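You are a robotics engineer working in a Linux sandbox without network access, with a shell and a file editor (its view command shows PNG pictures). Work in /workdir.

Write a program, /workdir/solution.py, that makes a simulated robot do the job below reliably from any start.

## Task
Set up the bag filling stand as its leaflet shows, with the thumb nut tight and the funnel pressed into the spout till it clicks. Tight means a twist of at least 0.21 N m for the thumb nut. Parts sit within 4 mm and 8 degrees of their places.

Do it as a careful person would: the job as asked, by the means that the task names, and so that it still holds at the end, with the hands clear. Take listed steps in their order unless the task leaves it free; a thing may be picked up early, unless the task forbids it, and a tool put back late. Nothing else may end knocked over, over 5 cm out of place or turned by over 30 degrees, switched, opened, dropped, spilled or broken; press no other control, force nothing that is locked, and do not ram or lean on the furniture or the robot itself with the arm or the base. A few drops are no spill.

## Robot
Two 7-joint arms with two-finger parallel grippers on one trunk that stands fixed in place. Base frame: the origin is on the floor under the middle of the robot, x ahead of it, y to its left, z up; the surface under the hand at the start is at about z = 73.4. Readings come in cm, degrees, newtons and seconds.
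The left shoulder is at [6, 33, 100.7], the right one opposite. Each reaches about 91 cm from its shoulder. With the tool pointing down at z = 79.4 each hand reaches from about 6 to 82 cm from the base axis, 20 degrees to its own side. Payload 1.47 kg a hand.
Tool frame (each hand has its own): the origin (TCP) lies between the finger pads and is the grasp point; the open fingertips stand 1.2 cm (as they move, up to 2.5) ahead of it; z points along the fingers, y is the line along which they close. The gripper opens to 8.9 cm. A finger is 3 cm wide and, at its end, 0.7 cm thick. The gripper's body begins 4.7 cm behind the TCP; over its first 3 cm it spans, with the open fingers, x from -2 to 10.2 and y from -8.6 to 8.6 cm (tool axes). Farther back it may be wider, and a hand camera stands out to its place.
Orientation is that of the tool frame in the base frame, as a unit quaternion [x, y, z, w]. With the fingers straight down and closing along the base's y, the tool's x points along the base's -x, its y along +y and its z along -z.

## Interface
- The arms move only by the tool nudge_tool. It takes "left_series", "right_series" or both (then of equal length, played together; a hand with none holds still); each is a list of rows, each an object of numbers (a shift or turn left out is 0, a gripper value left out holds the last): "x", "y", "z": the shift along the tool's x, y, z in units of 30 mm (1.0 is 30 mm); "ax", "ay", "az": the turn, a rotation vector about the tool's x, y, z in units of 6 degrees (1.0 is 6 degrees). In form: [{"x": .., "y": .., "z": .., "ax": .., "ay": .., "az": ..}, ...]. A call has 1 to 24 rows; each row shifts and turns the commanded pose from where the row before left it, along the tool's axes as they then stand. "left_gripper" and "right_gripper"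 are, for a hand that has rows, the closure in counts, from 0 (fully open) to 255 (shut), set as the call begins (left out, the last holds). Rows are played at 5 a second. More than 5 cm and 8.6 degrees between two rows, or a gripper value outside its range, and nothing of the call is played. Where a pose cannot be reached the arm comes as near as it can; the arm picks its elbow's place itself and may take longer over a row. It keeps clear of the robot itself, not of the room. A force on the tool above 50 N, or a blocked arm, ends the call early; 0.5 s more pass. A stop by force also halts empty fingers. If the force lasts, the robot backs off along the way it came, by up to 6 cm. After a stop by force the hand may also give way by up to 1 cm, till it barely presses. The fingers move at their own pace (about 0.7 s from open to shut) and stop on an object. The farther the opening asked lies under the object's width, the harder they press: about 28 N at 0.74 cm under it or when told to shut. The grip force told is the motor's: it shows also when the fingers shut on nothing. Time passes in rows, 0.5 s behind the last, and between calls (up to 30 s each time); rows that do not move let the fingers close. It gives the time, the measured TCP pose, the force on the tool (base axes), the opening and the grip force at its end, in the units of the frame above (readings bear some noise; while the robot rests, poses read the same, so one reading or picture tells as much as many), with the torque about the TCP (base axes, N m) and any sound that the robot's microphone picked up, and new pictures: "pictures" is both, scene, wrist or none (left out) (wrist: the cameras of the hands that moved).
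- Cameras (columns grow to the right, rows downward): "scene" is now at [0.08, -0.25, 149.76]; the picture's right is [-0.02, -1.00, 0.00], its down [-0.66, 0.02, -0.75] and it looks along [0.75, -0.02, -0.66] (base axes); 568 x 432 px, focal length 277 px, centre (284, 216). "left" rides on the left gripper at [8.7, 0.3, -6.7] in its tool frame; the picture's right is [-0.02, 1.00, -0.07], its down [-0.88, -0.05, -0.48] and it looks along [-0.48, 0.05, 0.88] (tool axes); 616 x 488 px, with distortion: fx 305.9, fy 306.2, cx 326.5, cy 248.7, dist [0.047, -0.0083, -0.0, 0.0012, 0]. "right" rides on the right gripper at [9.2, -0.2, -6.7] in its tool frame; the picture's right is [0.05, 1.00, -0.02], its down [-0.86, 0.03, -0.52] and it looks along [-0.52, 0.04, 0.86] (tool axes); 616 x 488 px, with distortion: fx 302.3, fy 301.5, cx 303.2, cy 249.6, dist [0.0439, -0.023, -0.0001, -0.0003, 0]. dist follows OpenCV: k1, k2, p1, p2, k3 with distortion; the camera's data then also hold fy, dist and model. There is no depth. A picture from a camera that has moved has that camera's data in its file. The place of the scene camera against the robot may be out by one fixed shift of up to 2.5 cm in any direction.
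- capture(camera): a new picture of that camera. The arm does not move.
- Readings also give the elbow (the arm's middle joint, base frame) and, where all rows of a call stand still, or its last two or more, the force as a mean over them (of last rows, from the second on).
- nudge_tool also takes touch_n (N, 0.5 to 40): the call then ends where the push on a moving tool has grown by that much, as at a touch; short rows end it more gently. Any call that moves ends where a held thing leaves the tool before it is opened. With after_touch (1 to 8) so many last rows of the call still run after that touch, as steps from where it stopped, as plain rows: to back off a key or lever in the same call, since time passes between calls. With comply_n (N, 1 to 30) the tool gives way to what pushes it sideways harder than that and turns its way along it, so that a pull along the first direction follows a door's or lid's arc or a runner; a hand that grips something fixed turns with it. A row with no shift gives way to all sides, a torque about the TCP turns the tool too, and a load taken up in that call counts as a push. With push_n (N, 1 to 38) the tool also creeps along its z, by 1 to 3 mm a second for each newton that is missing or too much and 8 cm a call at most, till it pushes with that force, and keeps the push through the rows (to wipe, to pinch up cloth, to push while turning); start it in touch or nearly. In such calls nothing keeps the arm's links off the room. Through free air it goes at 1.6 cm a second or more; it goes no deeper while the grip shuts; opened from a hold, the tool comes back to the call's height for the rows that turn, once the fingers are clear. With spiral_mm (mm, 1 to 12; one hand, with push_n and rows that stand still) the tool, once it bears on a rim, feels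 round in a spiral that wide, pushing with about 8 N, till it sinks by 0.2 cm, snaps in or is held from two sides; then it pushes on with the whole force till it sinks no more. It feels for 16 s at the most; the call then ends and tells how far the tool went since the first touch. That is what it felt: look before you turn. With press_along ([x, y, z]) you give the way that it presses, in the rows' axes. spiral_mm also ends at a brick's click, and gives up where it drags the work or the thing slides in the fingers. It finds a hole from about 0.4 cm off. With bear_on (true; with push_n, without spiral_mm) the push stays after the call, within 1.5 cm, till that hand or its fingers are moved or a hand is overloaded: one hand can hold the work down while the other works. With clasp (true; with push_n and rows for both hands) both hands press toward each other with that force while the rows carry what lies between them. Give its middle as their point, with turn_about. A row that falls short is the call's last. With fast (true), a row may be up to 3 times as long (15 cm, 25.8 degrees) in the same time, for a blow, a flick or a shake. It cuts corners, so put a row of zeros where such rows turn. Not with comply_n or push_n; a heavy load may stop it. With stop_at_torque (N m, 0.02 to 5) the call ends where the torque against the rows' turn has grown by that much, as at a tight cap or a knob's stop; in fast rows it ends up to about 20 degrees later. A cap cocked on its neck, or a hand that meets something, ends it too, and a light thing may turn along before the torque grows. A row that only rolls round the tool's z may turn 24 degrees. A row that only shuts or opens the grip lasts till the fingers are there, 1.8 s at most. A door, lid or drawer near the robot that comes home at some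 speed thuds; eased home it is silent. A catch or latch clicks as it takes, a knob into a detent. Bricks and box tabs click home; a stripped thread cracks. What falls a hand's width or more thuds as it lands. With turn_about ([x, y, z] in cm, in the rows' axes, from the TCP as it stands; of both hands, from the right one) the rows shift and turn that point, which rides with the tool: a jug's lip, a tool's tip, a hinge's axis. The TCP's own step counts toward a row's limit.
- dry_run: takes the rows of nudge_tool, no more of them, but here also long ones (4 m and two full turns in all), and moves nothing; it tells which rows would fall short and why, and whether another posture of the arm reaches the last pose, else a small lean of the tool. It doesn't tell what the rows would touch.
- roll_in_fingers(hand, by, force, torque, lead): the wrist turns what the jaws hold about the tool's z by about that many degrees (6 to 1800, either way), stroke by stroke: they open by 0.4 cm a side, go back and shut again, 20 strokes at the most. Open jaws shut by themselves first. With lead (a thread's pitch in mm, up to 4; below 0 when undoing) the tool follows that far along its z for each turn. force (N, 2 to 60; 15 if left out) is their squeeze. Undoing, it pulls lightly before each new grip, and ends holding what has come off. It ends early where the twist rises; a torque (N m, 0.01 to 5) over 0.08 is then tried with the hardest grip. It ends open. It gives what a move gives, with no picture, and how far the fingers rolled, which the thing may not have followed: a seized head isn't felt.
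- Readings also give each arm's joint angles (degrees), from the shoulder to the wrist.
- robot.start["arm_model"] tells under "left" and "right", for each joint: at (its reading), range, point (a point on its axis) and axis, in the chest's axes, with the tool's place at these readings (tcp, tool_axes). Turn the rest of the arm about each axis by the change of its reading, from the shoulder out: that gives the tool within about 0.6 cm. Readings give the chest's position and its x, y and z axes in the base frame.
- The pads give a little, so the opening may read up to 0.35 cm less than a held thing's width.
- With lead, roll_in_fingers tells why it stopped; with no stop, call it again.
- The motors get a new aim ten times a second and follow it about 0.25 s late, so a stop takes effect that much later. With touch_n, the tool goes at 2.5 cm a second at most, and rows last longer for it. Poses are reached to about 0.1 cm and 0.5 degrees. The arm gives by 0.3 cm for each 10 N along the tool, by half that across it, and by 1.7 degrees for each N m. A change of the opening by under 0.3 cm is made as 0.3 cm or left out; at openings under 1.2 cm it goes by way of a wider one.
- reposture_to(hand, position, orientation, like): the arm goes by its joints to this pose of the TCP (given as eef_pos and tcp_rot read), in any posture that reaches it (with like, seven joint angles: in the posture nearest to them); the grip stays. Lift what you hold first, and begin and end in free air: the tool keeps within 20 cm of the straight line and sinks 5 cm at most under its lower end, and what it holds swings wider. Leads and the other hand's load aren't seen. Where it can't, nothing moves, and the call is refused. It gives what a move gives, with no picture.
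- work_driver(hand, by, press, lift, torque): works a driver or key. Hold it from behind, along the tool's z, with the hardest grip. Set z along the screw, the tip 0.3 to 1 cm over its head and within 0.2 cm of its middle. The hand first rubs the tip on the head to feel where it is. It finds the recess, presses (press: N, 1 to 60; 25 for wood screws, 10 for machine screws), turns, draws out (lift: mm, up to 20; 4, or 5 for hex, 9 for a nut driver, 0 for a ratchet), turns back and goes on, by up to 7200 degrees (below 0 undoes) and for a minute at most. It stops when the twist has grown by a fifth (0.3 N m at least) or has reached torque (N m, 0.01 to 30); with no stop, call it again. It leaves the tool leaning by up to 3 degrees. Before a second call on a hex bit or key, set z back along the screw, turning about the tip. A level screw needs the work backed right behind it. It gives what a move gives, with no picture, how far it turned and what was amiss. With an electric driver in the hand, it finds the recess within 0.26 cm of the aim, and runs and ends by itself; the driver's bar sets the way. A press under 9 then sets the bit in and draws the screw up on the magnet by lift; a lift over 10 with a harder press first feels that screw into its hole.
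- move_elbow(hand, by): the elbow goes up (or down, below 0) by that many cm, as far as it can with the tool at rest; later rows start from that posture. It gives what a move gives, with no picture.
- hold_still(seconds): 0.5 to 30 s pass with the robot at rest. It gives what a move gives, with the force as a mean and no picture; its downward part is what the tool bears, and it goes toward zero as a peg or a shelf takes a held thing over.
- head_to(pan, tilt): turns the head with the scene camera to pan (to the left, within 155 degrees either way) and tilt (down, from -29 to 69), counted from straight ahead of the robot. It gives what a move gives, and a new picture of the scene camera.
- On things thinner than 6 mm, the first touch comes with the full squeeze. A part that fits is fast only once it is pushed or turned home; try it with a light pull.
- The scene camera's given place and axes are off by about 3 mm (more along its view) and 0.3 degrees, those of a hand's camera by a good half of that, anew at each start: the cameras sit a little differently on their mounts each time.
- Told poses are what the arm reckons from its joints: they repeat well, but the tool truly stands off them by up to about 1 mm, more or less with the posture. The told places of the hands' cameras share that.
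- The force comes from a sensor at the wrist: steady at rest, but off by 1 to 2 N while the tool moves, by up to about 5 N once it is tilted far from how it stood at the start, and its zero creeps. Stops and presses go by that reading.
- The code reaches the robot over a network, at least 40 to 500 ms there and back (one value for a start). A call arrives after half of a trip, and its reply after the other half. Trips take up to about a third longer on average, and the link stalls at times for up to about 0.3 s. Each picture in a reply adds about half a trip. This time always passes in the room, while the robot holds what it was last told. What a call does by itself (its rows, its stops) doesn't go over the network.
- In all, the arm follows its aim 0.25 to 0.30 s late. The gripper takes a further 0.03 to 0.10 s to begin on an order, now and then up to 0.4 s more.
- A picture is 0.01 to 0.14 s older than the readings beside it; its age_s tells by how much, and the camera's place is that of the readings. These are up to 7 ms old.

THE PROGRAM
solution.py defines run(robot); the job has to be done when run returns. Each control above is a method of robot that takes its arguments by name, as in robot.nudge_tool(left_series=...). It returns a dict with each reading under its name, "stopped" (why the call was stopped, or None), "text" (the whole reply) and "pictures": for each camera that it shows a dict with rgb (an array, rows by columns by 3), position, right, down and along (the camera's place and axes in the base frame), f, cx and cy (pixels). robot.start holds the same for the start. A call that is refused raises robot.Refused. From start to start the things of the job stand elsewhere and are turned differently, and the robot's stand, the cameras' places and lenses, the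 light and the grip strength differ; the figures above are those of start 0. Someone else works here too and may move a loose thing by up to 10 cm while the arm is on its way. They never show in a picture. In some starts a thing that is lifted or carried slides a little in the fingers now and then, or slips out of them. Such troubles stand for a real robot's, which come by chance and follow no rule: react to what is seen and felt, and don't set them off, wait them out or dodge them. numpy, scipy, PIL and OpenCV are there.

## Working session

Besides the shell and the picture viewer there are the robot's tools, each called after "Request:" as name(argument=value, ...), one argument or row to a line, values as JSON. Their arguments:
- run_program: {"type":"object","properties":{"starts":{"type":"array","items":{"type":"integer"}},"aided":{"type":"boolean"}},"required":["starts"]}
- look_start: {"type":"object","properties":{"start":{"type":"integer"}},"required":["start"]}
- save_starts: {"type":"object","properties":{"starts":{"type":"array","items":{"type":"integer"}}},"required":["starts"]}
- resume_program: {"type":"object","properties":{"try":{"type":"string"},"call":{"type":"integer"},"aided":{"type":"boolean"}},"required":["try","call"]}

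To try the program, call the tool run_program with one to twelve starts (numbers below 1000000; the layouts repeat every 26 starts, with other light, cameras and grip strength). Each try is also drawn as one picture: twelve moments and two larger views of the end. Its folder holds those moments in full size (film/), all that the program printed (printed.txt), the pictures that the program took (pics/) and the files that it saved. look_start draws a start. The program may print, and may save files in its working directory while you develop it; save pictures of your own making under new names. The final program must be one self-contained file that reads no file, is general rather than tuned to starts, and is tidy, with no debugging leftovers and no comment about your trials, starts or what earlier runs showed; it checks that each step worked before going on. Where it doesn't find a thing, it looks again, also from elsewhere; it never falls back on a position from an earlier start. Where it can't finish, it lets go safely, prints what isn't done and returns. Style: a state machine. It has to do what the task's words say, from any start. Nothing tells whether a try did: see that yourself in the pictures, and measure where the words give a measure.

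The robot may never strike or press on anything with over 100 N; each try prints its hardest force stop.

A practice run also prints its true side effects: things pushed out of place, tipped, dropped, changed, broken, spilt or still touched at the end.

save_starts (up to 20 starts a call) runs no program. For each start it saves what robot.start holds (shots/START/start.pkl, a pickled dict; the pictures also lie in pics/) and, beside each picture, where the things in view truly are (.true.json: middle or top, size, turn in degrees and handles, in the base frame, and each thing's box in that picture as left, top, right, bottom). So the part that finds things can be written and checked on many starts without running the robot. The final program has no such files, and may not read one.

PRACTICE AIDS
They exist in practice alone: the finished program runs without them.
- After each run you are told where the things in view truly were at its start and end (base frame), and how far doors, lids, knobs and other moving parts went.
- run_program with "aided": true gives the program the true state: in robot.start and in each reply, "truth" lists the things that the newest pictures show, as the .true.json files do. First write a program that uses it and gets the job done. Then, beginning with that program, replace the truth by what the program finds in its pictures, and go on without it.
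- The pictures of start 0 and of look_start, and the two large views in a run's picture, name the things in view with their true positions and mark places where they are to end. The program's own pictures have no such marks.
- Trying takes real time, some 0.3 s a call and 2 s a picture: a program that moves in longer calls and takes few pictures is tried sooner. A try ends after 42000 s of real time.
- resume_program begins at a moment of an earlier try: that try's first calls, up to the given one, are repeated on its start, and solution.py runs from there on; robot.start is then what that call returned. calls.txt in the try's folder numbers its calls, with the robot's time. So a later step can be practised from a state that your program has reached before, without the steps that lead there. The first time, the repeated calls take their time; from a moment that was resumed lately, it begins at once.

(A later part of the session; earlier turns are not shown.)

```bash
cd /workdir && cat src/h_world.py
```

```text
# ----------------------------------------------------------------------------
# What is where
# ----------------------------------------------------------------------------

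TABLE_ABOUT = 73.4
FARTHEST_MOVE = 13
NO_POINTS = np.zeros((0, 3))


def thinned(points, spacing):
    return points[np.unique(np.floor(points / spacing), axis=0, return_index=True)[1]]


def clear_of(part, points):
    """Which of the points are neither on nor under the part."""
    skin = part.skin()
    return (cKDTree(skin[:, :2]).query(points[:, :2])[0] > 1.3) | (points[:, 2] > skin[:, 2].max() + 2)


def leaning_panels(points, table):
    """Points all over the leaflets that lean back behind the work, of which stereo sees only some print."""
    def leans_back(normal):
        return (abs(abs(normal[..., 2]) - 0.37) < 0.2) & (normal[..., 0] * np.sign(normal[..., 2]) < -0.7)

    random, panels = np.random.default_rng(0), [NO_POINTS]
    while len(points) > 50:
        a, b, c = points[random.integers(len(points), size=(3, 6000))]
        normals = unit(np.cross(b - a, c - a))
        leaning = leans_back(normals)
        near = abs(normals[leaning] @ points.T - (normals * a).sum(1)[leaning, None]) < 0.5
        if near.sum(1).max(initial=0) < 70:
            break
        on = points[near[near.sum(1).argmax()]]
        middle, normal = on.mean(0), np.linalg.svd(on - on.mean(0), full_matrices=False)[2][2]
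        level = unit(np.cross(normal, Z))
        rising = np.cross(level, normal) / np.cross(level, normal)[2]
        span = np.sort((on - middle) @ level)
        span = max(np.split(span, np.flatnonzero(np.diff(span) > 9) + 1), key=len)
        aside, behind = (points - middle) @ level, (middle - points) @ normal * np.sign(normal[2])
        abreast = (aside > span[0] - 1) & (aside < span[-1] + 1)
        if leans_back(normal) and np.ptp(on[:, 2]) > 3 and (abreast & (abs(behind - 5) < 3)).sum() < len(span) / 8:
            panels.append([middle + u * level + (table + height - middle[2]) * rising
                           for u in np.arange(span[0] - 1, span[-1] + 1.5) for height in range(26)])
        points = points[(abs(behind) > 1.5) | ~abreast]
    return np.concatenate(panels)


class World:
    """The table, the stand as far as it is built, the loose parts and the other things."""

    def __init__(self):
        self.table, self.scale = TABLE_ABOUT, 1.0
        self.parts = {name: Part(name, self.scale) for name in PIECES}
        self.fitted, self.clutter = [BASE], NO_POINTS

    def missing(self):
        return [part for part in self.parts.values() if not part.found]

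    def others(self, *parts):
        return [other for other in self.parts.values() if other.found and other not in parts]

    def screens(self, part, pose):
        """The faces of the other parts, were this one at that pose; what is fitted to the base goes with it."""
        quads = [NO_SCREENS]
        for other in self.others(part):
            carried = part.name == BASE and other.name in self.fitted
            quads.append(apply(pose @ inv(part.pose) @ other.pose if carried else other.pose, other.shape.quads))
        return np.concatenate(quads)

    def space(self, *without):
        return Space(self.table, np.concatenate([self.clutter] + [part.skin() for part in self.others(*without)]))

    def seat(self, part):
        return self.parts[part.host].pose @ part.seat

    def put(self, part, pose):
        """Notes where a part is; what is fitted to the base goes with it."""
        for name in self.fitted[1:] if part.name == BASE else ():
            self.parts[name].pose = pose @ inv(part.pose) @ self.parts[name].pose
        part.pose, part.found = pose, True

    def scored(self, part, pose, views):
        return likeness(part, pose, views, self.screens(part, pose)), pose

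    def fit(self, part, pose, views, spread, tolerances=(6, 4, 2.5, 1.5, 1)):
        return self.scored(part, refine(part, pose, views, self.screens(part, pose), spread, tolerances), views)

    def rest(self, part, pose, views):
        """The likeness and pose of the part near that pose: flat on the table, unless it clearly lies otherwise."""
        flat = self.fit(part, part.grounded(part.nearest_rest(pose)[1], self.table), views, (.7, .7, 0, 0, 0, 6))
        score, free = self.fit(part, pose, views, (.7, .7, .7, 6, 6, 6))
        sunk = apply(free, part.shape.corners)[:, 2].min() < self.table - 0.4
        return flat if part.name == BASE or sunk or score < flat[0] + 0.08 else (score - 0.08, free)

    def candidates(self, part, views, key_views, middle, radius):
        """The likeliest poses of the part within that radius of the middle, at about the table's height."""
        steps, found = np.arange(-radius, radius, 0.6), []
        spots = np.array([(middle[0] + x, middle[1] + y, self.table)
                          for x in steps for y in steps if x * x + y * y < radius ** 2])
        for rest in part.rests:
            for _, pose in distinct(part, sum((proposals(part, rest, view, spots) for view in key_views), []), 4):
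                found.append(self.fit(part, pose, views, (1, 1, .7, 0, 0, 8), (5, 3, 2, 1.2)))
        return distinct(part, [entry for entry in found if stands_out(part, entry[1], views)], 3)

    def locate_base(self, views, key_views, middle, radius):
        """Looks for the bare base, which tells the table's height, and tells whether it is there."""
        base = self.parts[BASE]
        for score, pose in self.candidates(base, views, key_views, middle, radius):
            if score > RECOGNISED:
                self.put(base, pose)
                self.table = pose[2, 3]
                return True
        return False

    def locate(self, part, views, key_views, middle, radius, needed):
        """Looks for the part and tells whether it is there. Where other things stand, it has to show better."""
        clutter, found = cKDTree(self.clutter), []
        for _, pose in self.candidates(part, views, key_views, middle, radius):
            score, pose = self.rest(part, pose, views)
            found.append((score - 0.1 * ((clutter.query(apply(pose, part.shape.skin))[0] < 0.8).mean() > 0.3), pose))
        for score, pose in distinct(part, found, 1):
            if score > needed:
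                self.put(part, pose)
                self.clutter = self.clutter[clear_of(part, self.clutter)]
                return True
        return False

    def track(self, part, views):
        """Brings a loose part's pose up to date from close views, or marks it as missing."""
        score, part.pose = self.rest(part, part.pose, views)
        part.found = score > RECOGNISED
        if score < CERTAIN:
            self.locate(part, views, views[-1:], part.place(), FARTHEST_MOVE, max(score + 0.05, RECOGNISED))
        return part.found

    def track_held(self, view):
        """Brings up to date how a part sits in the fingers of the hand that looks, and tells whether it shows."""
        hand, part = view.hand, view.hand.part
        score, grip = fit_held(part, hand.grip, view, self.screens(part, part.pose))
        seen = score > 0.7 * RECOGNISED
        hand.grip = grip if seen else hand.grip
        part.pose = hand.pose @ hand.grip
        return seen

    def notice_moves(self, view, but):
        """Follows the loose parts that the view shows away from their places, and tells whether there were any."""
        moved = False
        for part in self.others(but, *(self.parts[name] for name in self.fitted)):
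            shown = view.shows(apply(inv(view.pose), part.skin()[::10]), self.screens(part, part.pose)).mean() > 0.7
            if shown and self.scored(part, part.pose, [view])[0] < 0.6 * RECOGNISED:
                moved |= self.locate(part, [view], [view], part.place(), FARTHEST_MOVE, CERTAIN)
        return moved

    def track_stand(self, views):
        """Brings the stand's pose up to date from close views, or marks it as missing."""
        base, parts = self.parts[BASE], [self.parts[name] for name in self.fitted]
        sightings = [(view, part.shape, self.screens(part, part.pose)) for part in parts for view in views]
        change = adjust(sightings, lambda change: [inv(view.pose) @ twist(change, base.place()) @ part.pose
                                                   for part in parts for view in views],
                        (.4, .4, 0, 0, 0, 2), (6, 4, 2.5, 1.5, 1))
        self.put(base, twist(change, base.place()) @ base.pose)
        base.found = max(self.scored(part, part.pose, views)[0] for part in parts) > RECOGNISED
        return base.found

    def seated(self, part, views):
        """Measures a part on the stand and tells whether it has gone into its place."""
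        score, pose = self.fit(part, part.pose, views, (.3, .3, .3, 4, 4, 4), (8, 5, 3, 2, 1.2, 1))
        part.pose, part.found = closest(pose @ part.symmetries, self.seat(part)), score > 0.8 * RECOGNISED
        offset = part.pose[:3, 3] - self.seat(part)[:3, 3]
        return bool(part.found and np.linalg.norm(offset[:2]) < 0.35 and abs(offset[2]) < 0.2 + min(part.entry / 3, 0.5)
                    and angle_between(part.pose[:3, 2], Z) < (10 if part.name == RING_ARM else 6))

    def track_nut(self, views):
        """Brings up to date how far down the stud the nut is and how it is turned, or marks it as missing."""
        self.track_stand(views)
        nut, post = self.parts[NUT], self.parts[BASE].pose[:3, 3]
        upright = shift((post - nut.place()) * [1, 1, 0]) @ nut.nearest_rest(nut.pose)[1]
        score, nut.pose = self.fit(nut, upright, views, (.03, .03, .2, 0, 0, 8))
        nut.found = score > 0.8 * RECOGNISED
        return nut.found

    def nut_gap(self):
        return self.parts[NUT].place()[2] - self.table - self.scale * (ARM_TOP + NUT_HEIGHT / 2)

    def calibrate(self, hands, views):
        """Adjusts the cameras' mounts, the table's height, the parts' size and their places all together."""
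        parts = self.others()

        def unpack(change):
            sized = np.diag([1 + change[0]] * 3 + [1])
            mounts = {hand: twist(change[2 + 6 * i:8 + 6 * i]) for i, hand in enumerate(hands)}
            poses = [twist((x, y, change[1], 0, 0, yaw), part.place()) @ part.grounded(part.pose, self.table)
                     for part, (x, y, yaw) in zip(parts, change[14:].reshape(-1, 3))]
            return sized, mounts, poses

        def place(change):
            sized, mounts, poses = unpack(change)
            to_cameras = inv(np.array([view.told @ mounts[view.hand] for view in views]))
            return np.concatenate([to_cameras @ pose @ sized for pose in poses])

        change = adjust([(view, part.shape, self.screens(part, part.pose)) for part in parts for view in views], place,
                        [.03, 1] + [.2, .2, .3, .3, .3, .3] * 2 + [.4, .4, 2] * len(parts), (5, 3, 2, 1.5, 1, .8))
        _, mounts, poses = unpack(change)
        self.scale, self.table = self.scale * (1 + change[0]), self.table + change[1]
        self.parts = {name: Part(name, self.scale) for name in PIECES}
        for hand in hands:
            hand.correction = mounts[hand]
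        for part, pose in zip(parts, poses):
            self.put(self.parts[part.name], pose)

    def map_clutter(self, points):
        """Keeps the stereo points that belong to no part, as columns that reach down to the table."""
        points = thinned(points[points[:, 2] > self.table + 1], 0.6)
        for part in self.others():
            points = points[clear_of(part, points)]
        points = points[cKDTree(points).query_ball_point(points, 2.0, return_length=True) >= 7]
        columns = np.concatenate([points - drop * Z for drop in range(30)])
        self.clutter = np.r_[thinned(columns[columns[:, 2] > self.table], 0.7), leaning_panels(points, self.table)]


# ----------------------------------------------------------------------------
# Choosing the hand and the hold
# ----------------------------------------------------------------------------

PRESS_OPENING, PRESS_HEIGHT = 1.0, 3.3
AWKWARD = 9.0

Plan = collections.namedtuple('Plan', 'cost hand hold take target')
Stroke = collections.namedtuple('Stroke', 'hand hold first sweep')


def free_spot(world, part):
    """A roomy spot on the table before the stand that both hands reach."""
    base, things = world.parts[BASE].place(), cKDTree(world.space(part).points[:, :2])
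    spots = base[:2] + np.array(list(itertools.product(range(-24, 1, 2), range(-26, 27, 2))))
    spots = spots[spots[:, 0] > 38]
    costs = np.maximum(0, 13 - things.query(spots)[0]) + np.linalg.norm(spots - (46, 0.5 * base[1]), axis=1) / 6
    return np.r_[spots[costs.argmin()], world.table]


def table_targets(world, part, ways):
    """Poses in which the part may be put down, upright or in a second way halfway, and what each leaves to do."""
    spot, targets, costs = shift(free_spot(world, part)) @ turn(Z * heading(world.seat(part)[:3, 0])), [], []
    for index, rest in enumerate([part.rests[0], part.halfway][:ways]):
        for yaw in range(-180, 180, 15) if index or not part.round else [0]:
            targets.extend(spot @ turn(Z * yaw) @ rest @ part.symmetries)
            costs += [AWKWARD * index + (0 if part.round else abs(yaw) / 60)] * len(part.symmetries)
    return np.array(targets), np.array(costs)


def plan_transfer(world, hands, part, failed_takes):
    """How to take the part to its seat or, where that is awkward, first to a better place on the table."""
    space, seats = world.space(part), world.seat(part) @ part.symmetries

    @functools.cache
    def taking(hand, index):
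        poses = part.pose @ part.symmetries @ part.holds[index].pose
        shunned = sum(2.0 * (apart(poses, failed) < 3) for failed in failed_takes)
        cost, best = space.best_pose(hand, poses, part.holds[index].opening, 3, shunned)
        return cost, poses[best]

    def best_plan(targets, extra, rise, limit):
        best = Plan(limit, None, None, None, None)
        for (index, hold), hand in itertools.product(enumerate(part.holds), hands):
            if hold.cost < best.cost and (hold.fits or targets is not seats):
                cost, take = taking(hand, index)
                if hold.cost + cost < best.cost:
                    more, target = space.best_pose(hand, targets @ hold.pose, hold.width + RELEASE, rise, extra)
                    if hold.cost + cost + more < best.cost:
                        best = Plan(hold.cost + cost + more, hand, hold, take, None if targets is seats else targets[target])
        return best

    plan = best_plan(seats, 0, part.entry + HOVER, np.inf)
    rest = part.nearest_rest(part.pose)[0]
    well_placed = plan.hand and rest == 0 and np.linalg.norm((part.place() - free_spot(world, part))[:2]) < 4
    if plan.cost > AWKWARD and not well_placed:
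        staged = best_plan(*table_targets(world, part, 2 if rest else 1), 3, plan.cost - 3)
        plan = staged if staged.hand else plan
    if not plan.hand:
        raise Setback(f'neither hand can take the {part.name} as it lies')
    return plan


def plan_stroke(world, hands):
    """The hand, hold and starting pose with which the nut can be turned farthest in one go."""
    nut, options = world.parts[NUT], []
    space = world.space(nut)
    seat = shift((nut.place()[2] - apply(world.seat(nut), nut.hub)[2]) * Z) @ world.seat(nut)
    for hand, hold in itertools.product(hands, [hold for hold in nut.holds if hold.cost <= 3]):
        poses = np.array([seat @ turn(-Z * angle) @ hold.pose for angle in range(0, 360, 12)])
        boxes = hand.boxes(hold.opening)
        free = ((hand.arm.slack(poses) > 1.5) & (hand.arm.slack(poses @ shift(-BACK_OFF * Z)) > 0.7)
                & (abs(hand.arm.roll(poses)) < 140) & [space.gap(pose, boxes) > 0.1 for pose in poses])
        for first in range(len(poses)):
            sweep = 12 * np.argmin(np.r_[np.roll(free, -first), False]) - 48
            options.append((sweep - 20 * hold.cost, Stroke(hand, hold, turn(-18 * Z, seat[:3, 3]) @ poses[first], sweep)))
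    stroke = max(options, key=lambda option: option[0])[1]
    if stroke.sweep < 24:
        raise Setback('neither hand has room to turn the thumb nut')
    return stroke


def plan_press(world, hands):
    """The hand and tool pose that put the finger ends into the funnel's throat."""
    funnel = world.parts[FUNNEL]
    throat, space = apply(funnel.pose, world.scale * PRESS_HEIGHT * Z), world.space(funnel, world.parts[SPOUT])
    poses = np.array([tool_pose(throat, yaw) @ turn(pitch * Y) @ shift(-finger_reach(PRESS_OPENING) * Z)
                      for yaw in range(0, 360, 15) for pitch in range(-24, 25, 6)])
    _, index, hand = min(((*space.best_pose(hand, poses, PRESS_OPENING, 6), hand) for hand in hands),
                         key=lambda entry: entry[0])
    if index is None:
        raise Setback('neither hand reaches into the funnel')
    return hand, poses[index]
```

```bash
cd /workdir && cat src/i_job.py
```

```text
# ----------------------------------------------------------------------------
# The state machine
# ----------------------------------------------------------------------------

SURVEYS = ((57, 32, 10), (45, 42, 16), (66, 22, 4))
SURVEY_HEIGHT, WORK_RADIUS = 41, 42
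HOVER, TOUCH, FIRM = 0.8, 4, 8
TIGHT_AIM, NUT_NEAR = 1.55 * 0.21, 0.3
HARDEST_PRESS = 44
MOST_STEPS, MOST_SETBACKS = 500, 8


class Job:
    """Sets up the stand. Each state does one step, checks it and returns the next state, or raises a Setback."""

    def __init__(self, robot):
        self.link, self.world = Link(robot), World()
        self.hands = [Hand(self.link, side) for side in ('left', 'right')]
        self.hand, self.part = self.hands[0], None
        self.plan = self.goal = self.stroke = self.stroke_start = None
        self.expected_gap = self.twist = 0.0
        self.surveyed = self.nut_tight = self.funnel_clicked = False
        self.setbacks, self.failed_takes, self.news = 0, [], set()

    def run(self, state):
        for _ in range(MOST_STEPS):
            try:
                state = state()
            except Setback as setback:
                print(f'Setback: {setback}.')
                self.setbacks += 1
                state = self.recover
            if state is None or self.setbacks > MOST_SETBACKS:
                break
        self.finish()

    def achieved(self, news):
        """Tells of a finished step. One that is finished for the first time starts the count of setbacks anew."""
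        print(news)
        if news not in self.news:
            self.setbacks, self.failed_takes = 0, []
        self.news.add(news)

    # ---- Moves that several states share

    def travel(self, hand, goal, opening=None):
        """Takes the hand, with what it holds, through free space to the goal; the other hand makes way first."""
        if hand is not self.hand:
            self.travel(self.hand, self.hand.parking)
            self.hand = hand
        space = self.world.space(hand.part)
        if not hand.part:
            hand.straighten(space)
        path = space.route(hand, goal, opening, 15)
        if not path and goal is not hand.halt:
            self.travel(hand, hand.halt)
            hand.straighten(space)
        path = path or space.route(hand, goal, opening, 0)
        if not path:
            raise Setback(f'the {hand.side} hand has no free way')
        hand.play(path, opening)
        if apart(hand.pose, goal) > 2:
            raise Setback(f'the {hand.side} hand was stopped on its way')
        hand.tare()

    def look_down(self, hand, spot, height):
        """Three views from high over a spot, far enough apart for stereo."""
        views = []
        for offset in ((6, 0), (0, -6 * hand.outward), (0, 0)):
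            eye = np.r_[np.add(spot[:2], offset), self.world.table + height]
            self.travel(hand, hand.within_reach(hand.camera_at(eye, 0, -33 * Y), 2), FULL_OPENING)
            views.append(hand.look())
        return views

    def look_aslant(self, hand, point, distance, yaws):
        """A view of the point from that distance, from the easiest of the given sides; none if all are blocked."""
        poses = np.array([hand.looking_at(point, distance, yaw, lean * Y) for yaw in yaws for lean in (0, -15, -30, -45)])
        index = self.world.space().best_pose(hand, poses, FULL_OPENING, least_gap=3)[1]
        if index is None:
            return []
        self.travel(hand, poses[index], FULL_OPENING)
        return [hand.look()]

    def look_twice(self, point):
        """A view from where the hand is and one from another side, with the stand's pose brought up to date."""
        yaws = yaw_and_lean(self.hand.pose)[0] + np.r_[-120:-59:20, 60:121:20]
        views = [self.hand.look()] + self.look_aslant(self.hand, point, 22, yaws)
        if not self.world.track_stand(views):
            raise Setback('the stand is not where it was')
        return views

    def grasp(self, pose, width):
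        """Feels the way to a nearby pose and shuts the fingers on something of that width."""
        hand = self.hand
        if apart(hand.pose, pose) > 0.6:
            hand.move(pose, 1.0, touch_n=TOUCH)
        if apart(hand.pose, pose) > 0.6:
            raise Setback(f'the fingers met something on their way to the {self.part.name}')
        hand.settle(pose)
        hand.tare()
        hand.set_opening(0)
        if abs(hand.opening - width) > 0.35:
            raise Setback(f'the fingers did not close on the {self.part.name}')

    def aim(self):
        """Looks at the held part and at the stand, and works out the tool pose that seats the one on the other."""
        world, hand, part = self.world, self.hand, self.part
        view = hand.look()
        if not world.track_held(view):
            raise Setback(f'the {part.name} is not in the fingers as it was')
        if not world.track_stand([view]):
            raise Setback('the stand is not where it was')
        self.goal = closest(world.seat(part) @ part.symmetries @ inv(hand.grip), self.goal)

    def short_of_goal(self):
        return self.hand.pose[2, 3] - self.goal[2, 3]

    # ---- States: finding things

    def survey(self):
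        """Finds the table, the base and the parts from above, and sets the cameras true on them."""
        world, views, stations = self.world, [hand.look() for hand in self.hands], []
        ahead, *asides = SURVEYS[self.setbacks % len(SURVEYS)]
        for hand in self.hands[::-1]:
            stations += [self.look_down(hand, (ahead, hand.outward * aside), SURVEY_HEIGHT) for aside in asides]
        views, key_views = views + sum(stations, []), [station[-1] for station in stations]
        if not world.locate_base(views, key_views if self.setbacks else key_views[1::2], (ahead, 0), WORK_RADIUS):
            raise Setback('the stand base is not in sight')
        world.calibrate(self.hands, views)
        middle = world.parts[BASE].place()
        for part in world.missing():
            world.locate(part, views, key_views, middle, WORK_RADIUS, CERTAIN)
        world.map_clutter(np.concatenate([stereo_points(view, others, world.table) for *others, view in stations]))
        for hand, side in itertools.product(self.hands, (-1, 1)):
            views += self.look_aslant(hand, middle + 6 * Z, 24, side * np.arange(60, 121, 20))
        world.calibrate(self.hands, views)
        self.surveyed = True
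        self.achieved('The stand base is found.')
        return self.choose

    def search(self):
        """Looks for a missing part, first where it last was and then all round the stand."""
        world, part = self.world, self.world.missing()[0]
        spots = [world.parts[BASE].place() + (x, y, 0) for x, y in ((0, 0), (0, 26), (0, -26), (-22, 16), (-22, -16))]
        free_hands = [hand for hand in self.hands if not hand.part]
        height, needed = (32, CERTAIN) if self.setbacks < 2 else (SURVEY_HEIGHT - self.setbacks % 2 * 6, RECOGNISED)
        for spot in spots if part.pose is None else [part.place() - 5 * X, *spots]:
            hand = min(free_hands, key=lambda hand: np.linalg.norm(hand.arm.shoulder - spot))
            views = self.look_down(hand, (np.clip(spot[0], 42, 68), np.clip(spot[1], -45, 45)), height)
            if world.locate(part, views, views[-2:], spot, 28, needed):
                return self.choose
        raise Setback(f'the {part.name} is not in sight')

    def choose(self):
        """Picks the next step of the leaflet."""
        world = self.world
        waiting = [name for name in LEAFLET_ORDER if name not in world.fitted]
        if world.missing():
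            return self.search
        if any(hand.part for hand in self.hands):
            return self.carry
        if NUT in world.fitted and not self.nut_tight:
            return self.reach_nut
        if not waiting:
            return self.check_stand if self.funnel_clicked else self.press_funnel
        self.part = world.parts[waiting[0]]
        self.plan = plan_transfer(world, self.hands, self.part, self.failed_takes)
        return self.approach

    # ---- States: bringing a part to its place

    def approach(self):
        """Comes down to the part in two stages, looking each time whether it still lies as planned."""
        world, part, (_, hand, hold, planned, _) = self.world, self.part, self.plan
        take = planned
        self.failed_takes.append(planned)
        for rise in (7, 0):
            self.travel(hand, hand.within_reach(shift(rise * Z) @ take @ shift(-BACK_OFF * Z)), hold.opening)
            view = hand.look()
            if not world.track(part, [view]):
                raise Setback(f'the {part.name} is not where it was')
            take = closest(part.pose @ part.symmetries @ hold.pose, take)
            if world.notice_moves(view, part) or apart(take, planned) > 1.5:
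                return self.choose
        self.plan = self.plan._replace(take=take)
        return self.take

    def take(self):
        part, (_, hand, hold, take, target) = self.part, self.plan
        hand.settle(take @ shift(-BACK_OFF * Z), 0.2)
        self.grasp(take, hold.width)
        self.link.sounds.clear()
        hand.part, hand.grip = part, inv(hold.pose)
        if hand.move(shift(3 * Z) @ hand.pose, 1.0, touch_n=FIRM)['stopped'] and hand.force[2] < -2:
            hand.let_go()
            return self.inspect
        return self.carry if target is None else self.set_down

    def carry(self):
        world, hand, part = self.world, self.plan.hand, self.part
        view = hand.look()
        world.track_held(view)
        world.notice_moves(view, part)
        poses = world.seat(part) @ part.symmetries @ inv(hand.grip)
        index = world.space(part).best_pose(hand, poses, hand.opening + RELEASE, part.entry + HOVER, least_gap=0)[1]
        if index is None:
            return self.put_back
        self.goal = poses[index]
        self.travel(hand, hand.within_reach(shift((part.entry + HOVER + 4) * Z) @ self.goal))
        return self.align

    def align(self):
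        """Brings the held part straight over its seat by sight."""
        for _ in range(5):
            self.aim()
            hover = shift((self.part.entry + HOVER) * Z) @ self.goal
            there = apart(self.hand.pose, hover) < 0.3
            self.hand.settle(hover)
            if there:
                return self.insert
        raise Setback(f'the {self.part.name} does not keep still over its place')

    def insert(self):
        """Lowers the part until it is home, feeling round for the way in where it bears on an edge."""
        hand, part = self.hand, self.part
        home = 0.2 + CATCH * (part.name == FUNNEL)
        hand.tare()
        for attempt in range(5):
            hand.move(shift(-(self.short_of_goal() + 0.4) * Z) @ hand.pose, 0.3, touch_n=FIRM if attempt else TOUCH)
            if self.short_of_goal() > home:
                self.aim()
            if self.short_of_goal() > home and attempt:
                hand.play([hand.pose] * 3, push_n=FIRM, spiral_mm=3, press_along=(-hand.pose[2, :3]).tolist())
            if self.short_of_goal() <= home:
                hand.let_go()
                return self.inspect
            hand.relax()
        raise Setback(f'the {part.name} does not go home')

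    def inspect(self):
        """Checks from two sides that the part sits in its place with the hand off it."""
        world, part = self.world, self.part
        if not world.seated(part, self.look_twice(part.place())):
            raise Setback(f'the {part.name} is not in its place')
        world.fitted.append(part.name)
        self.achieved(f'The {part.name} is in its place.')
        return self.choose

    def put_back(self):
        """Chooses where on the table to put a part that cannot be fitted as it is held."""
        hand, part = self.plan.hand, self.part
        targets, costs = table_targets(self.world, part, 2)
        index = self.world.space(part).best_pose(hand, targets @ inv(hand.grip), hand.opening + RELEASE, 3, costs)[1]
        if index is None:
            raise Setback(f'there is no way to put the {part.name} down')
        self.plan = self.plan._replace(target=targets[index])
        return self.set_down

    def set_down(self):
        world, hand, part, target = self.world, self.plan.hand, self.part, self.plan.target
        self.travel(hand, shift(3 * Z) @ target @ inv(hand.grip))
        world.track_held(hand.look())
        hand.settle(shift(3 * Z) @ target @ inv(hand.grip), 0.2)
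        hand.tare()
        hand.move(shift(-3.6 * Z) @ hand.pose, 0.3, touch_n=TOUCH)
        hand.let_go()
        world.track(part, [hand.look()])
        return self.choose

    # ---- States: running the thumb nut down, stroke by stroke

    def reach_nut(self):
        self.part, self.stroke = self.world.parts[NUT], plan_stroke(self.world, self.hands)
        self.expected_gap = self.world.nut_gap()
        self.travel(self.stroke.hand, self.stroke.first @ shift(-BACK_OFF * Z), self.stroke.hold.opening)
        return self.grip_nut

    def stroke_pose(self, angle, rise=0.0):
        """The tool's pose so many degrees into the stroke, going down with the thread."""
        return (shift((rise - THREAD_PITCH * angle / 360) * Z) @ turn(-angle * Z, self.part.place()) @ self.stroke_start)

    def stroke_angle(self):
        return (20 - turn_vector(self.hand.pose @ inv(self.stroke_start))[2]) % 360 - 20

    def nut_flats(self):
        """The tool's pose at the pair of the nut's flats that lies nearest to the stroke's start."""
        return closest(self.part.pose @ self.part.symmetries @ self.stroke.hold.pose, self.stroke.first)

    def grip_nut(self):
        world = self.world
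        if not world.track_nut([self.hand.look()]) or world.nut_gap() > max(self.expected_gap, 0) + 0.35:
            world.fitted.remove(NUT)
            raise Setback('the thumb nut does not run down the stud')
        self.grasp(self.nut_flats(), self.stroke.hold.width)
        self.stroke_start = self.hand.pose
        return self.turn_nut

    def turn_nut(self):
        free = self.world.nut_gap() > NUT_NEAR
        angles = np.linspace(0, self.stroke.sweep, 2 + int(self.stroke.sweep / (16 if free else 5)))
        reply = self.hand.play([self.stroke_pose(angle, -0.1) for angle in angles], stop_at_torque=0.15, fast=bool(free))
        return self.tighten_nut if reply['stopped'] else self.swing_back

    def tighten_nut(self):
        """Turns on in small steps, bearing down to keep the stand still, until the twist is well over the one asked."""
        hand, axis, twists = self.hand, self.part.place(), [0, 0]
        for _ in range(20):
            hand.play([shift(GIVE * (hand.force - FIRM * Z)) @ turn(-2.5 * Z, axis) @ hand.pose] * 3)
            twists.append(hand.torque_about(axis)[2])
            self.twist = np.mean(twists[-3:])
            if self.twist > TIGHT_AIM or self.stroke_angle() > self.stroke.sweep + 10:
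                break
        if self.twist < TIGHT_AIM:
            hand.relax()
            return self.swing_back
        hand.let_go()
        return self.check_nut

    def swing_back(self):
        hand, nut, angle = self.hand, self.part, self.stroke_angle()
        nut.pose = self.stroke_pose(angle) @ inv(self.stroke_start) @ nut.pose
        self.expected_gap -= THREAD_PITCH * angle / 360
        start = -turn_vector(self.nut_flats() @ inv(self.stroke_start))[2]
        hand.set_opening(self.stroke.hold.opening)
        way = [self.stroke_pose(back) for back in np.linspace(angle, start, 2 + int(abs(angle - start) / 20))]
        hand.play(way[1:-1] + [self.nut_flats()] * 2, fast=True)
        return self.grip_nut

    def check_nut(self):
        """Checks that the twist came from the nut bearing on the ring arm, which now stands level."""
        world, ring_arm = self.world, self.world.parts[RING_ARM]
        ring_arm.pose = world.seat(ring_arm)
        views = self.look_twice(ring_arm.place())
        if not (world.seated(ring_arm, views) and world.track_nut(views)) or world.nut_gap() > NUT_NEAR + 0.2:
            ring_arm.found = self.part.found = True
            raise Setback('the thumb nut binds without clamping the ring arm')
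        self.nut_tight = True
        self.achieved(f'The thumb nut is tight at {self.twist:.2f} N m.')
        return self.choose

    # ---- States: the funnel's catch and the last look

    def press_funnel(self):
        """Presses into the funnel's throat with the finger ends, a little harder each time, until it clicks."""
        hand, pose = plan_press(self.world, self.hands)
        self.travel(hand, shift(6 * Z) @ pose, PRESS_OPENING)
        hand.move(shift(-1.5 * Z) @ pose, 0.5, touch_n=TOUCH)
        for _ in range(30):
            if not self.link.heard('snap', 'click') and hand.force[2] < HARDEST_PRESS and apart(hand.pose, pose) < 2:
                hand.play([shift(GIVE * hand.force * [1, 1, 0] - 0.2 * Z) @ hand.pose])
        self.funnel_clicked = self.link.heard('snap', 'click')
        hand.relax()
        hand.move(shift(6 * Z) @ hand.pose, 1.0)
        if not self.funnel_clicked:
            self.world.fitted.remove(FUNNEL)
            raise Setback('the funnel did not click')
        self.achieved('The funnel has clicked into the spout.')
        return self.choose

    def check_stand(self):
        """Checks that the parts which nothing clamps are still in their places."""
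        world, views = self.world, []
        for side in (-1, 1):
            views += self.look_aslant(self.hand, world.parts[SPOUT].place(), 28, side * np.arange(40, 121, 20))
        for name in (FUNNEL, DISH) if views and world.track_stand(views) else ():
            if not world.seated(world.parts[name], views):
                world.fitted.remove(name)
                self.funnel_clicked &= name != FUNNEL
                raise Setback(f'the {name} is no longer in its place')
        return None

    # ---- Setbacks and the end

    def recover(self):
        """Frees the hand and chooses where to take up the work again."""
        hand, part = self.hand, self.hand.part
        if not self.surveyed:
            return self.survey
        if part and hand.holds_something():
            hand.relax()
            return self.choose if self.setbacks % 2 or self.world.missing() else self.put_back
        hand.let_go()
        if part and np.linalg.norm((part.place() - apply(self.world.seat(part), part.hub))[:2]) < 1:
            part.pose = closest(self.world.seat(part) @ part.symmetries, part.pose)
            return self.inspect
        if part:
            part.found = False
        return self.choose

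    def finish(self):
        """Puts down whatever is still held, takes the hands clear and tells what is not done."""
        for hand in self.hands:
            with contextlib.suppress(Setback):
                if hand.part:
                    self.put_back()()
            with contextlib.suppress(Setback):
                if hand.part:
                    hand.move(shift((self.world.table - hand.pose[2, 3]) * Z) @ hand.pose, 0.4, touch_n=TOUCH)
                    hand.let_go()
        with contextlib.suppress(Setback):
            if self.setbacks:
                self.hand.let_go()
            self.travel(self.hand, self.hand.parking)
        undone = [f'the {name} is not in its place' for name in LEAFLET_ORDER if name not in self.world.fitted]
        undone += ['the thumb nut is not tight'] * (not self.nut_tight)
        undone += ['the funnel has not clicked'] * (not self.funnel_clicked)
        print(f'Not done: {"; ".join(undone)}.' if undone else 'The bag filling stand is set up.')


def run(robot):
    job = Job(robot)
    job.run(job.survey)
```

```bash
cd /workdir && cat dev/build.sh dev/cfg0.py dev/ed.py dev/show.sh dev/sum.sh dev/vt.py && ls dev runs | head -120
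```

```text
cd /workdir; cat src/*.py > /tmp/final.py
if [ "$1" = final ]; then cp /tmp/final.py solution.py; else
(cat /tmp/final.py dev/wrap.py; python3 -c "
import re; s=open('src/i_job.py').read(); print('STATES=',sorted(set(re.findall(r'self\.(\w+)\b(?![(.\w])',s))&set(re.findall(r'def (\w+)\(self\)',s))|{'survey'}))") > solution.py; fi
python3 -c "import solution" && tail -1 solution.py; rm -rf __pycache__; python3 -m pyflakes /tmp/final.py 2>/dev/null
SAVE=('choose','carry','align','insert','inspect','grip_nut','press_funnel','recover','reach_nut','tighten_nut','check_stand','take','check_nut')
RESUME=('014_start2',49,'carry')
LIMIT=1800
def sub(f,a,b):
    f=f if '/' in f else __import__('glob').glob('/workdir/src/%s_*.py'%f)[0]
    s=open(f).read(); assert s.count(a)==1,(f,a[:60],s.count(a)); open(f,'w').write(s.replace(a,b))
# usage: show.sh run from_call to_call [width]
awk -v a=$2 -v b=$3 '{ if (match($0,/^ *#[0-9]+/)) n=substr($1,2)+0; if (n>=a && n<=b) print }' /workdir/runs/$1*/dbg.txt | grep -v ' capture$\|^BASE' | sed "s/ (\(left\|right\) hand): / /; s/the force on the tool changed by as much as was asked[^']*/TOUCH/; s/'\(left\|right\)_gripper'/g/; s/; the commanded[^']*//; s/{'hand.*orientation[^}]*}/REPOSTURE/; s/^ *//; s/, / /g" | cut -c1-${4:-200}
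# usage: sum.sh RUN : the notable lines of each try
for d in /workdir/runs/$1*; do echo "== $d $(grep STATE $d/dbg.txt | tail -1)"; awk '/^  plan/{printf "%s/%s %s%s; ", substr($0,8,index($0," pitch")-8), $0~/staged/?"S":"", "", ""} /STATE grip_nut/{n++} /spiral_mm/{s++} /heard/{h=h" "substr($1,2)":"substr($0,index($0,"heard")+8,12)} END{print "\n strokes",n,"spirals",s,h}' $d/dbg.txt | sed 's/spill //;s/spacer //;s/thumb //;s/bag //;s/left/L/g;s/right/R/g'; grep -n 'False\b.*like\|Setback\|fell short\|Error' $d/dbg.txt | head -${2:-8} | cut -c1-200; done
import sys, time, glob; sys.path.insert(0,'/workdir/dev')
for f in sorted(glob.glob('/workdir/src/*.py')): exec(compile(open(f).read(),f,'exec'))
from data import *; from mont import mont
np.set_printoptions(precision=2,suppress=True,linewidth=170)
TN={BASE:'filling stand base',FUNNEL:'filling funnel'}
NOQ=np.zeros((0,4,3))
class FakeHand:
    def __init__(s,side,mount): s.side=side; s.mount=mount; s.correction=np.eye(4); s.opening=8.87
    def boxes(s,o=None): return gripper_boxes(s.opening,s.mount[:3,3])
def views_of(L):
    H={}; V=[]
    for e in L:
        h=H.setdefault(e['side'],FakeHand(e['side'],inv(e['tool'])@camera_pose(e['pic']))); h.opening=e['opening']; h.pose=e['tool']
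        v=View(h,e['pic']); v.tag=e['tag']; v.truth=e.get('truth'); V.append(v)
    return H,V
def truth_of(L):
    T={}
    for e in L: T.update(e['truth'])
    b=T[TN[BASE]]; s=(b['size'][2]/17+b['size'][1]/15.7+b['size'][0]/12.4)/3
    table=np.mean([T[TN.get(n,n)]['centre'][2]-T[TN.get(n,n)]['size'][2]/2 for n in PIECES if TN.get(n,n) in T and T[TN.get(n,n)]['tilt']==0])
    return T,s,table
def true_pose(T,p):
    o=T[TN.get(p.name,p.name)]; return shift(o['centre'])@turn(Z*(o['yaw']+{BASE:90,RING_ARM:90,NUT:18}.get(p.name,0)))@shift(-p.shape.middle)
def bgr(v):
    rgb=np.exp(v.tones@np.linalg.inv(LIGHT_RED_YELLOW.T))-0.2
    return (255*np.clip(rgb/2.2,0,1)**0.75).astype(np.uint8)[:,:,::-1].copy()
def overlay(v,shape,pose,size=400,screens=NOQ,pad=8,centre=None,rad=None):
    o=Outline(v,shape,inv(v.pose)@pose,screens,3); uv=o.pixels
    if not len(uv): return np.zeros((size,size,3),np.uint8)
    lo,hi=uv.min(0),uv.max(0); c=(lo+hi)/2; r=(hi-lo).max()/2+pad
    if centre is not None: c=v.pixels(apply(inv(v.pose)@pose,centre)); r=rad
    k=size/2/r; M=np.array([[k,0,size/2-k*c[0]],[0,k,size/2-k*c[1]]])
    im=cv2.warpAffine(bgr(v),M,(size,size),flags=cv2.INTER_CUBIC)
    for q,s in zip(uv@M[:,:2].T+M[:,2],o.match(0,1.0)[1]): cv2.circle(im,(int(q[0]*8),int(q[1]*8)),8,(0,int(255*s),int(255*(1-s))),-1,cv2.LINE_AA,3)
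    return im
def nudge(p): return shift(p[:3])@turn(p[3:6])
def load_job(f):
    job=Job.__new__(Job); link=Link.__new__(Link)
    class U(pickle.Unpickler):
        def persistent_load(s,i): return link if i=='link' else globals()[i[1]]
    job.__dict__.update(U(open(f,'rb')).load()); link.readings=getattr(job,'_readings',{}); return job
import re
def view_at(run,call):
    """the job as last saved before that capture, and the view"""
    d=glob.glob('/workdir/runs/%s'%run)[0]; txt=open(d+'/dbg.txt').read(); caps=[int(x) for x in re.findall(r'#(\d+) capture',txt)]
    f=[x for x in sorted(glob.glob(d+'/pics/*.png')) if '/000_' not in x][caps.index(call)]
    job=load_job([x for x in sorted(glob.glob(d+'/st_*.pkl')) if int(x.split('st_')[-1][:3])<call][-1]); side=f[:-4].split('_')[-1]; h=job.hands[side=='right']
    w=[float(m[1]) for m in re.findall(r'#(\d+) t\d+ \w+ %s .* w ([\d.]+)'%side[0],txt) if int(m[0])<call][-1]; p=load_pic(f); t=camera_pose(p)@inv(h.mount)
    h.link.readings=dict(h.link.readings,**{side+'_width':w,side+'_eef_pos':t[:3,3],side+'_tcp_rot':Rotation.from_matrix(t[:3,:3]).as_quat()})
    return job,View(h,p)
dev:
__pycache__
basemove.py
build.sh
cal.pkl
cfg.py
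cfg0.py
collect.py
data.py
ed.py
exp1.py
exp2.py
exp3.py
fake.py
fk.sh
geo.py
held.pkl
ins.sh
lib0.py
m.png
m2.png
mont.py
shapefit.py
show.sh
sum.sh
t_ba.py
t_cal.py
t_col.py
t_dims.py
t_find.py
t_held.py
t_ring.py
t_st.py
t_world.py
t_zoom.py
vt.py
wrap.py

runs:
002_start1
003_start0
004_start0
005_start0
006_start2
007_start0
008_start2
009_start2
010_start2
011_start0
011_start1
011_start10
011_start11
011_start3
011_start5
011_start6
011_start7
011_start8
011_start9
012_start1
012_start11
012_start3
012_start6
012_start9
013_start2
014_start2
015_start2
016_start2
017_start3
018_start3
019_start0
019_start1
019_start4
019_start5
020_start10
020_start11
020_start12
020_start28
020_start6
020_start7
020_start8
020_start9
```

```bash
cd /workdir && ls runs/020_start6 | head -60 && cat runs/020_start6/printed.txt | cut -c1-200 | head -40
```

```text
calls.txt
dbg.txt
film
film.png
pics
printed.txt
solution.py
st_044_choose.pkl
st_051_take.pkl
st_054_carry.pkl
st_056_align.pkl
st_064_insert.pkl
st_074_inspect.pkl
st_077_recover.pkl
st_079_choose.pkl
st_085_take.pkl
st_090_carry.pkl
st_092_align.pkl
st_099_insert.pkl
st_127_recover.pkl
st_134_choose.pkl
st_138_take.pkl
st_142_carry.pkl
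st_144_align.pkl
st_149_insert.pkl
st_154_inspect.pkl
st_157_recover.pkl
st_159_choose.pkl
st_161_choose.pkl
st_161_recover.pkl
st_163_choose.pkl
st_163_recover.pkl
st_165_choose.pkl
st_165_recover.pkl
st_167_choose.pkl
st_167_recover.pkl
st_169_choose.pkl
st_169_recover.pkl
st_171_choose.pkl
The stand base is found.
Setback: the spill dish is not in its place.
Setback: the spill dish does not go home.
Setback: the spill dish is not in its place.
Setback: neither hand can take the spill dish as it lies.
Setback: neither hand can take the spill dish as it lies.
Setback: neither hand can take the spill dish as it lies.
Setback: neither hand can take the spill dish as it lies.
Setback: neither hand can take the spill dish as it lies.
Setback: neither hand can take the spill dish as it lies.
Not done: the spill dish is not in its place; the spacer sleeve is not in its place; the ring arm is not in its place; the thumb nut is not in its place; the bag spout is not in its place; the funnel 
```

```bash
cd /workdir && cat dev/t_held.py && cat dev/wrap.py | cut -c1-260
```

```text
"""mk: make the data set (with the code that made the runs); else evaluate"""
exec(open('/workdir/dev/vt.py').read())
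if sys.argv[1]=='mk':
    out=[]
    for d in sorted(sum((glob.glob('/workdir/runs/%s_*'%r) for r in sys.argv[2:]),[])):
        txt=open(d+'/dbg.txt').read(); run=d.split('/')[-1]
        for m in re.finditer(r'STATE (carry|align).*\n(?:BASE.*\n)? *#(\d+) capture\n(?:BASE.*\n)?  held .*? err \[(.*?)\] tilt \S+/(\d+)',txt):
            job,v=view_at(run,int(m[2])); h=v.hand; sc,g=fit_held(h.part,h.grip,v,job.world.screens(h.part,h.part.pose))
            out.append((run,int(m[2]),m[1],h.part.name,apply(h.pose@g,h.part.shape.middle)-np.array(m[3].split(),float),int(m[4])))
    pickle.dump(out,open('/workdir/dev/held.pkl','wb')); print(len(out))
else:
    for name in sys.argv[1].split(','):
        E=[]
        for run,c,st,n,truth,tilt in pickle.load(open('/workdir/dev/held.pkl','rb')):
            if name not in n: continue
            job,v=view_at(run,c); h=v.hand; p=Part(n,job.world.scale)
            sc,g=fit_held(p,inv(closest(np.array([k.pose for k in p.holds]),job.plan.hold.pose)) if st=='carry' else g,v,job.world.screens(h.part,h.part.pose)); e=apply(h.pose@g,p.shape.middle)-truth; pose=h.pose@g
            rad=unit((h.pose[:3,3]-apply(pose,p.hub))*[1,1,0]); E.append([sc,e@rad,e@np.cross(Z,rad),e[2],angle_between(pose[:3,2],Z)-tilt])
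            if len(sys.argv)>2: print(run,c,st,np.array(E[-1]),tilt,turn_vector(g@inv(h.grip)))
        E=np.array(E); print(name,len(E),'mean',E.mean(0),'sd',E.std(0),'max',abs(E).max(0),'min score %.2f'%E[:,0].min())

# ---- development wrapper
import pickle, time, os, sys, traceback, glob
np.set_printoptions(precision=2,suppress=True,linewidth=200)
TN={BASE:'filling stand base',FUNNEL:'filling funnel'}
_T0=time.time(); _LIMIT=[1500]; _T={}; _N=[0]; _L=[None]
def dbg(*a):
    if _L[0] is None: _L[0]=open('dbg.txt','w')
    _print(*a,file=_L[0],flush=True)
_print=print
def print(*a): _print(*a); dbg('>>',*a)
_call=Link.call
def call(self,control,**a):
    if time.time()-_T0>_LIMIT[0]: raise RuntimeError('watchdog')
    rep=_call(self,control,**a); _N[0]+=1
    for o in rep.get('truth') or []: _T[o['name']]=dict(o,n=_N[0])
    if _T.get(TN[BASE],{}).get('n')==_N[0]: dbg('BASE',*_T[TN[BASE]]['centre'][:2],_T[TN[BASE]]['yaw'])
    ex={k:(v[15:110] if k=='stopped' else v) for k,v in rep.items() if v is not None and not k.startswith(('left_','right_','chest','head','stopped in')) and 'joints allow' not in k and k not in('text','truth','pictures','t')}
    if control!='capture':
        s='left' if 'left_series' in a or a.get('hand')=='left' else 'right'; r=self.readings
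        dbg('    #%d t%.0f %s %s rows%d'%(_N[0],r['t'],sys._getframe(2).f_code.co_name,s[0],len(a.get(s+'_series',[]))),{k:v for k,v in a.items() if 'series' not in k and k!='press_along'},r[s+'_eef_pos'],'F',r.get(s+'_mean force') or r[s+'_ft_force'],'T',r[s+
    else: dbg('    #%d capture'%_N[0])
    return rep
Link.call=call
def err(p,pose=None):
    o=_T.get(TN.get(p.name,p.name)); pose=p.pose if pose is None else pose
    if pose is None: return ''
    if not o or o['n']<_N[0]: return '%s at %s tilt %.1f'%(p.name,apply(pose,p.shape.middle),angle_between(pose[:3,2],Z))
    return '%s err %s tilt %.1f/%s'%(p.name,apply(pose,p.shape.middle)-o['centre'],angle_between(pose[:3,2],Z),o['tilt'])+('' if p.round else ' yaw %.1f/%s'%(wrap(heading(pose[:3,0])-90),o['yaw']))
_fh=fit_held
def fit_held(part,grip,views,scr):
    t=time.time(); sc,g=_fh(part,grip,views,scr); d=g@inv(grip); dbg('  held %.2f'%sc,'d',apply(d,1.7*Z)-1.7*Z,turn_vector(d),err(part,views.hand.pose@g),'%.1fs'%(time.time()-t)); return sc,g
def _wrapw(name):
    f=getattr(World,name)
    def g(self,*a,**k):
        t=time.time(); r=f(self,*a,**k); p=a[0] if isinstance(a[0],Part) else self.parts[NUT if 'nut' in name else BASE]; V=a[1] if isinstance(a[0],Part) or name=='calibrate' else a[0]
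        dbg('  '+name,r,p.name,'like %.2f'%(self.scored(p,p.pose,V)[0] if p.pose is not None else 0),err(p),'%.1fs'%(time.time()-t),*(['scale %.3f table %.2f'%(self.scale,self.table)] if name=='calibrate' else ['offset',p.pose[:3,3]-self.seat(p)[:3,3]] if name
    setattr(World,name,g)
for _n in('locate','track','track_stand','track_nut','calibrate','seated','locate_base'):
    if hasattr(World,_n): _wrapw(_n)
_pt=plan_transfer
def plan_transfer(*a):
    t=time.time(); p=_pt(*a); dbg('  plan',a[2].name,'%.1f'%p.cost,p.hand.side,'pitch %.0f'%angle_between(p.hold.pose[:3,2],-Z),'yaw/lean',*yaw_and_lean(p.take),'staged' if p.target is not None else '','%.1fs'%(time.time()-t)); return p
class _P(pickle.Pickler):
    def persistent_id(s,o): return 'link' if isinstance(o,Link) else ('c',o.__name__) if isinstance(o,type) and globals().get(o.__name__) is o else None
def run(robot):
    global _T0
    _T0=t0=time.time(); job=Job(robot); state=job.survey; cfg={}
    exec(open('/workdir/dev/cfg.py').read(),globals(),cfg); _LIMIT[0]=cfg.get('LIMIT',1500)
    if robot.start['t']>1:
        class U(pickle.Unpickler):
            def persistent_load(s,i): return job.link if i=='link' else globals()[i[1]]
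        f=glob.glob('/workdir/runs/%s/st_%03d_*.pkl'%cfg['RESUME'][:2]); f=[x for x in f if cfg['RESUME'][2] in x][0]
        job.__dict__.update(U(open(f,'rb')).load()); state=getattr(job,cfg['RESUME'][2]); _N[0]=cfg['RESUME'][1]+_N[0]
    def traced(f):
        def g():
            dbg('STATE',f.__name__,'call',_N[0],'real %.0f'%(time.time()-t0))
            if f.__name__ in cfg['SAVE']: _P(open('st_%03d_%s.pkl'%(_N[0],f.__name__),'wb')).dump(dict({k:v for k,v in job.__dict__.items() if not callable(v)},_readings={k:v for k,v in job.link.readings.items() if k!='pictures'}))
            if 'HOOK' in cfg and cfg['HOOK'](job,f.__name__): return None
            return f()
        return g
    first=state.__name__
    for n in STATES: setattr(job,n,traced(getattr(job,n)))
    try: job.run(getattr(job,first))
    except Exception: dbg(traceback.format_exc()); raise
```

```bash
cd /workdir && time python3 dev/t_held.py nut v 2>&1 | tail -50 | cut -c1-200
```

```text
017_start3 121 carry [0.75 0.04 0.01 0.05 0.23] 0 [-0.1   0.27 -0.12]
017_start3 123 align [ 0.75  0.05 -0.05  0.12  0.26] 0 [ 0.16 -0.3  -0.09]
019_start0 144 carry [ 0.73 -0.07 -0.01 -0.05  0.49] 0 [-0.14  0.59  0.08]
019_start0 146 align [ 0.76 -0.   -0.05 -0.02 -0.32] 1 [ 0.02 -0.34  0.18]
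019_start1 123 carry [ 0.74  0.03 -0.02 -0.09  0.19] 0 [ 0.08 -0.14  0.04]
019_start1 125 align [ 0.69  0.04 -0.11 -0.09  0.1 ] 0 [-0.03 -0.02 -0.09]
019_start4 143 carry [ 0.68 -0.05  0.01 -0.04  0.33] 0 [0.03 0.28 0.01]
019_start4 145 align [ 0.71 -0.06  0.08 -0.03  0.07] 0 [ 0.05 -0.06  0.1 ]
019_start5 143 carry [ 0.74  0.1  -0.02 -0.02  0.8 ] 0 [-0.15 -0.92  0.21]
019_start5 145 align [ 0.75  0.1   0.01  0.02 -0.53] 1 [-0.08 -0.21  0.29]
020_start10 128 carry [ 0.63 -0.27  0.11 -0.27  7.32] 0 [-0.24 -7.15 -0.2 ]
020_start10 130 align [ 0.64 -0.3   0.01 -0.31  4.46] 1 [-0.29 -5.82 -0.06]
020_start12 130 carry [0.72 0.05 0.01 0.08 0.36] 0 [-0.07  0.07  0.12]
020_start12 132 align [ 0.7   0.12 -0.06  0.04  0.17] 0 [-0.13 -0.04  0.15]
020_start28 121 carry [ 0.78  0.06  0.09 -0.01  0.17] 0 [ 0.14 -0.01 -0.09]
020_start28 123 align [ 0.68 -0.01 -0.02  0.02  0.13] 0 [-0.14 -0.09 -0.06]
020_start7 147 carry [ 0.69  0.13 -0.11  0.09  0.39] 0 [-0.02  0.34 -0.  ]
020_start7 149 align [ 0.69  0.1   0.04 -0.02  0.31] 0 [0.14 0.12 0.02]
020_start8 147 carry [0.79 0.09 0.   0.07 0.12] 0 [ 0.04  0.22 -0.15]
020_start8 149 align [ 0.8   0.03 -0.07 -0.03  0.27] 0 [ 0.05 -0.09 -0.16]
020_start9 136 carry [ 0.73  0.04 -0.05  0.07  0.41] 0 [-0.04  0.3  -0.03]
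020_start9 138 align [ 0.71  0.09 -0.04 -0.04  0.34] 0 [-0.05 -0.41 -0.07]
nut 22 mean [ 0.72  0.01 -0.01 -0.02  0.73] sd [0.04 0.11 0.06 0.1  1.71] max [0.8  0.3  0.11 0.31 7.32] min score 0.63
real	0m6.527s
user	0m8.110s
sys	0m0.152s
```

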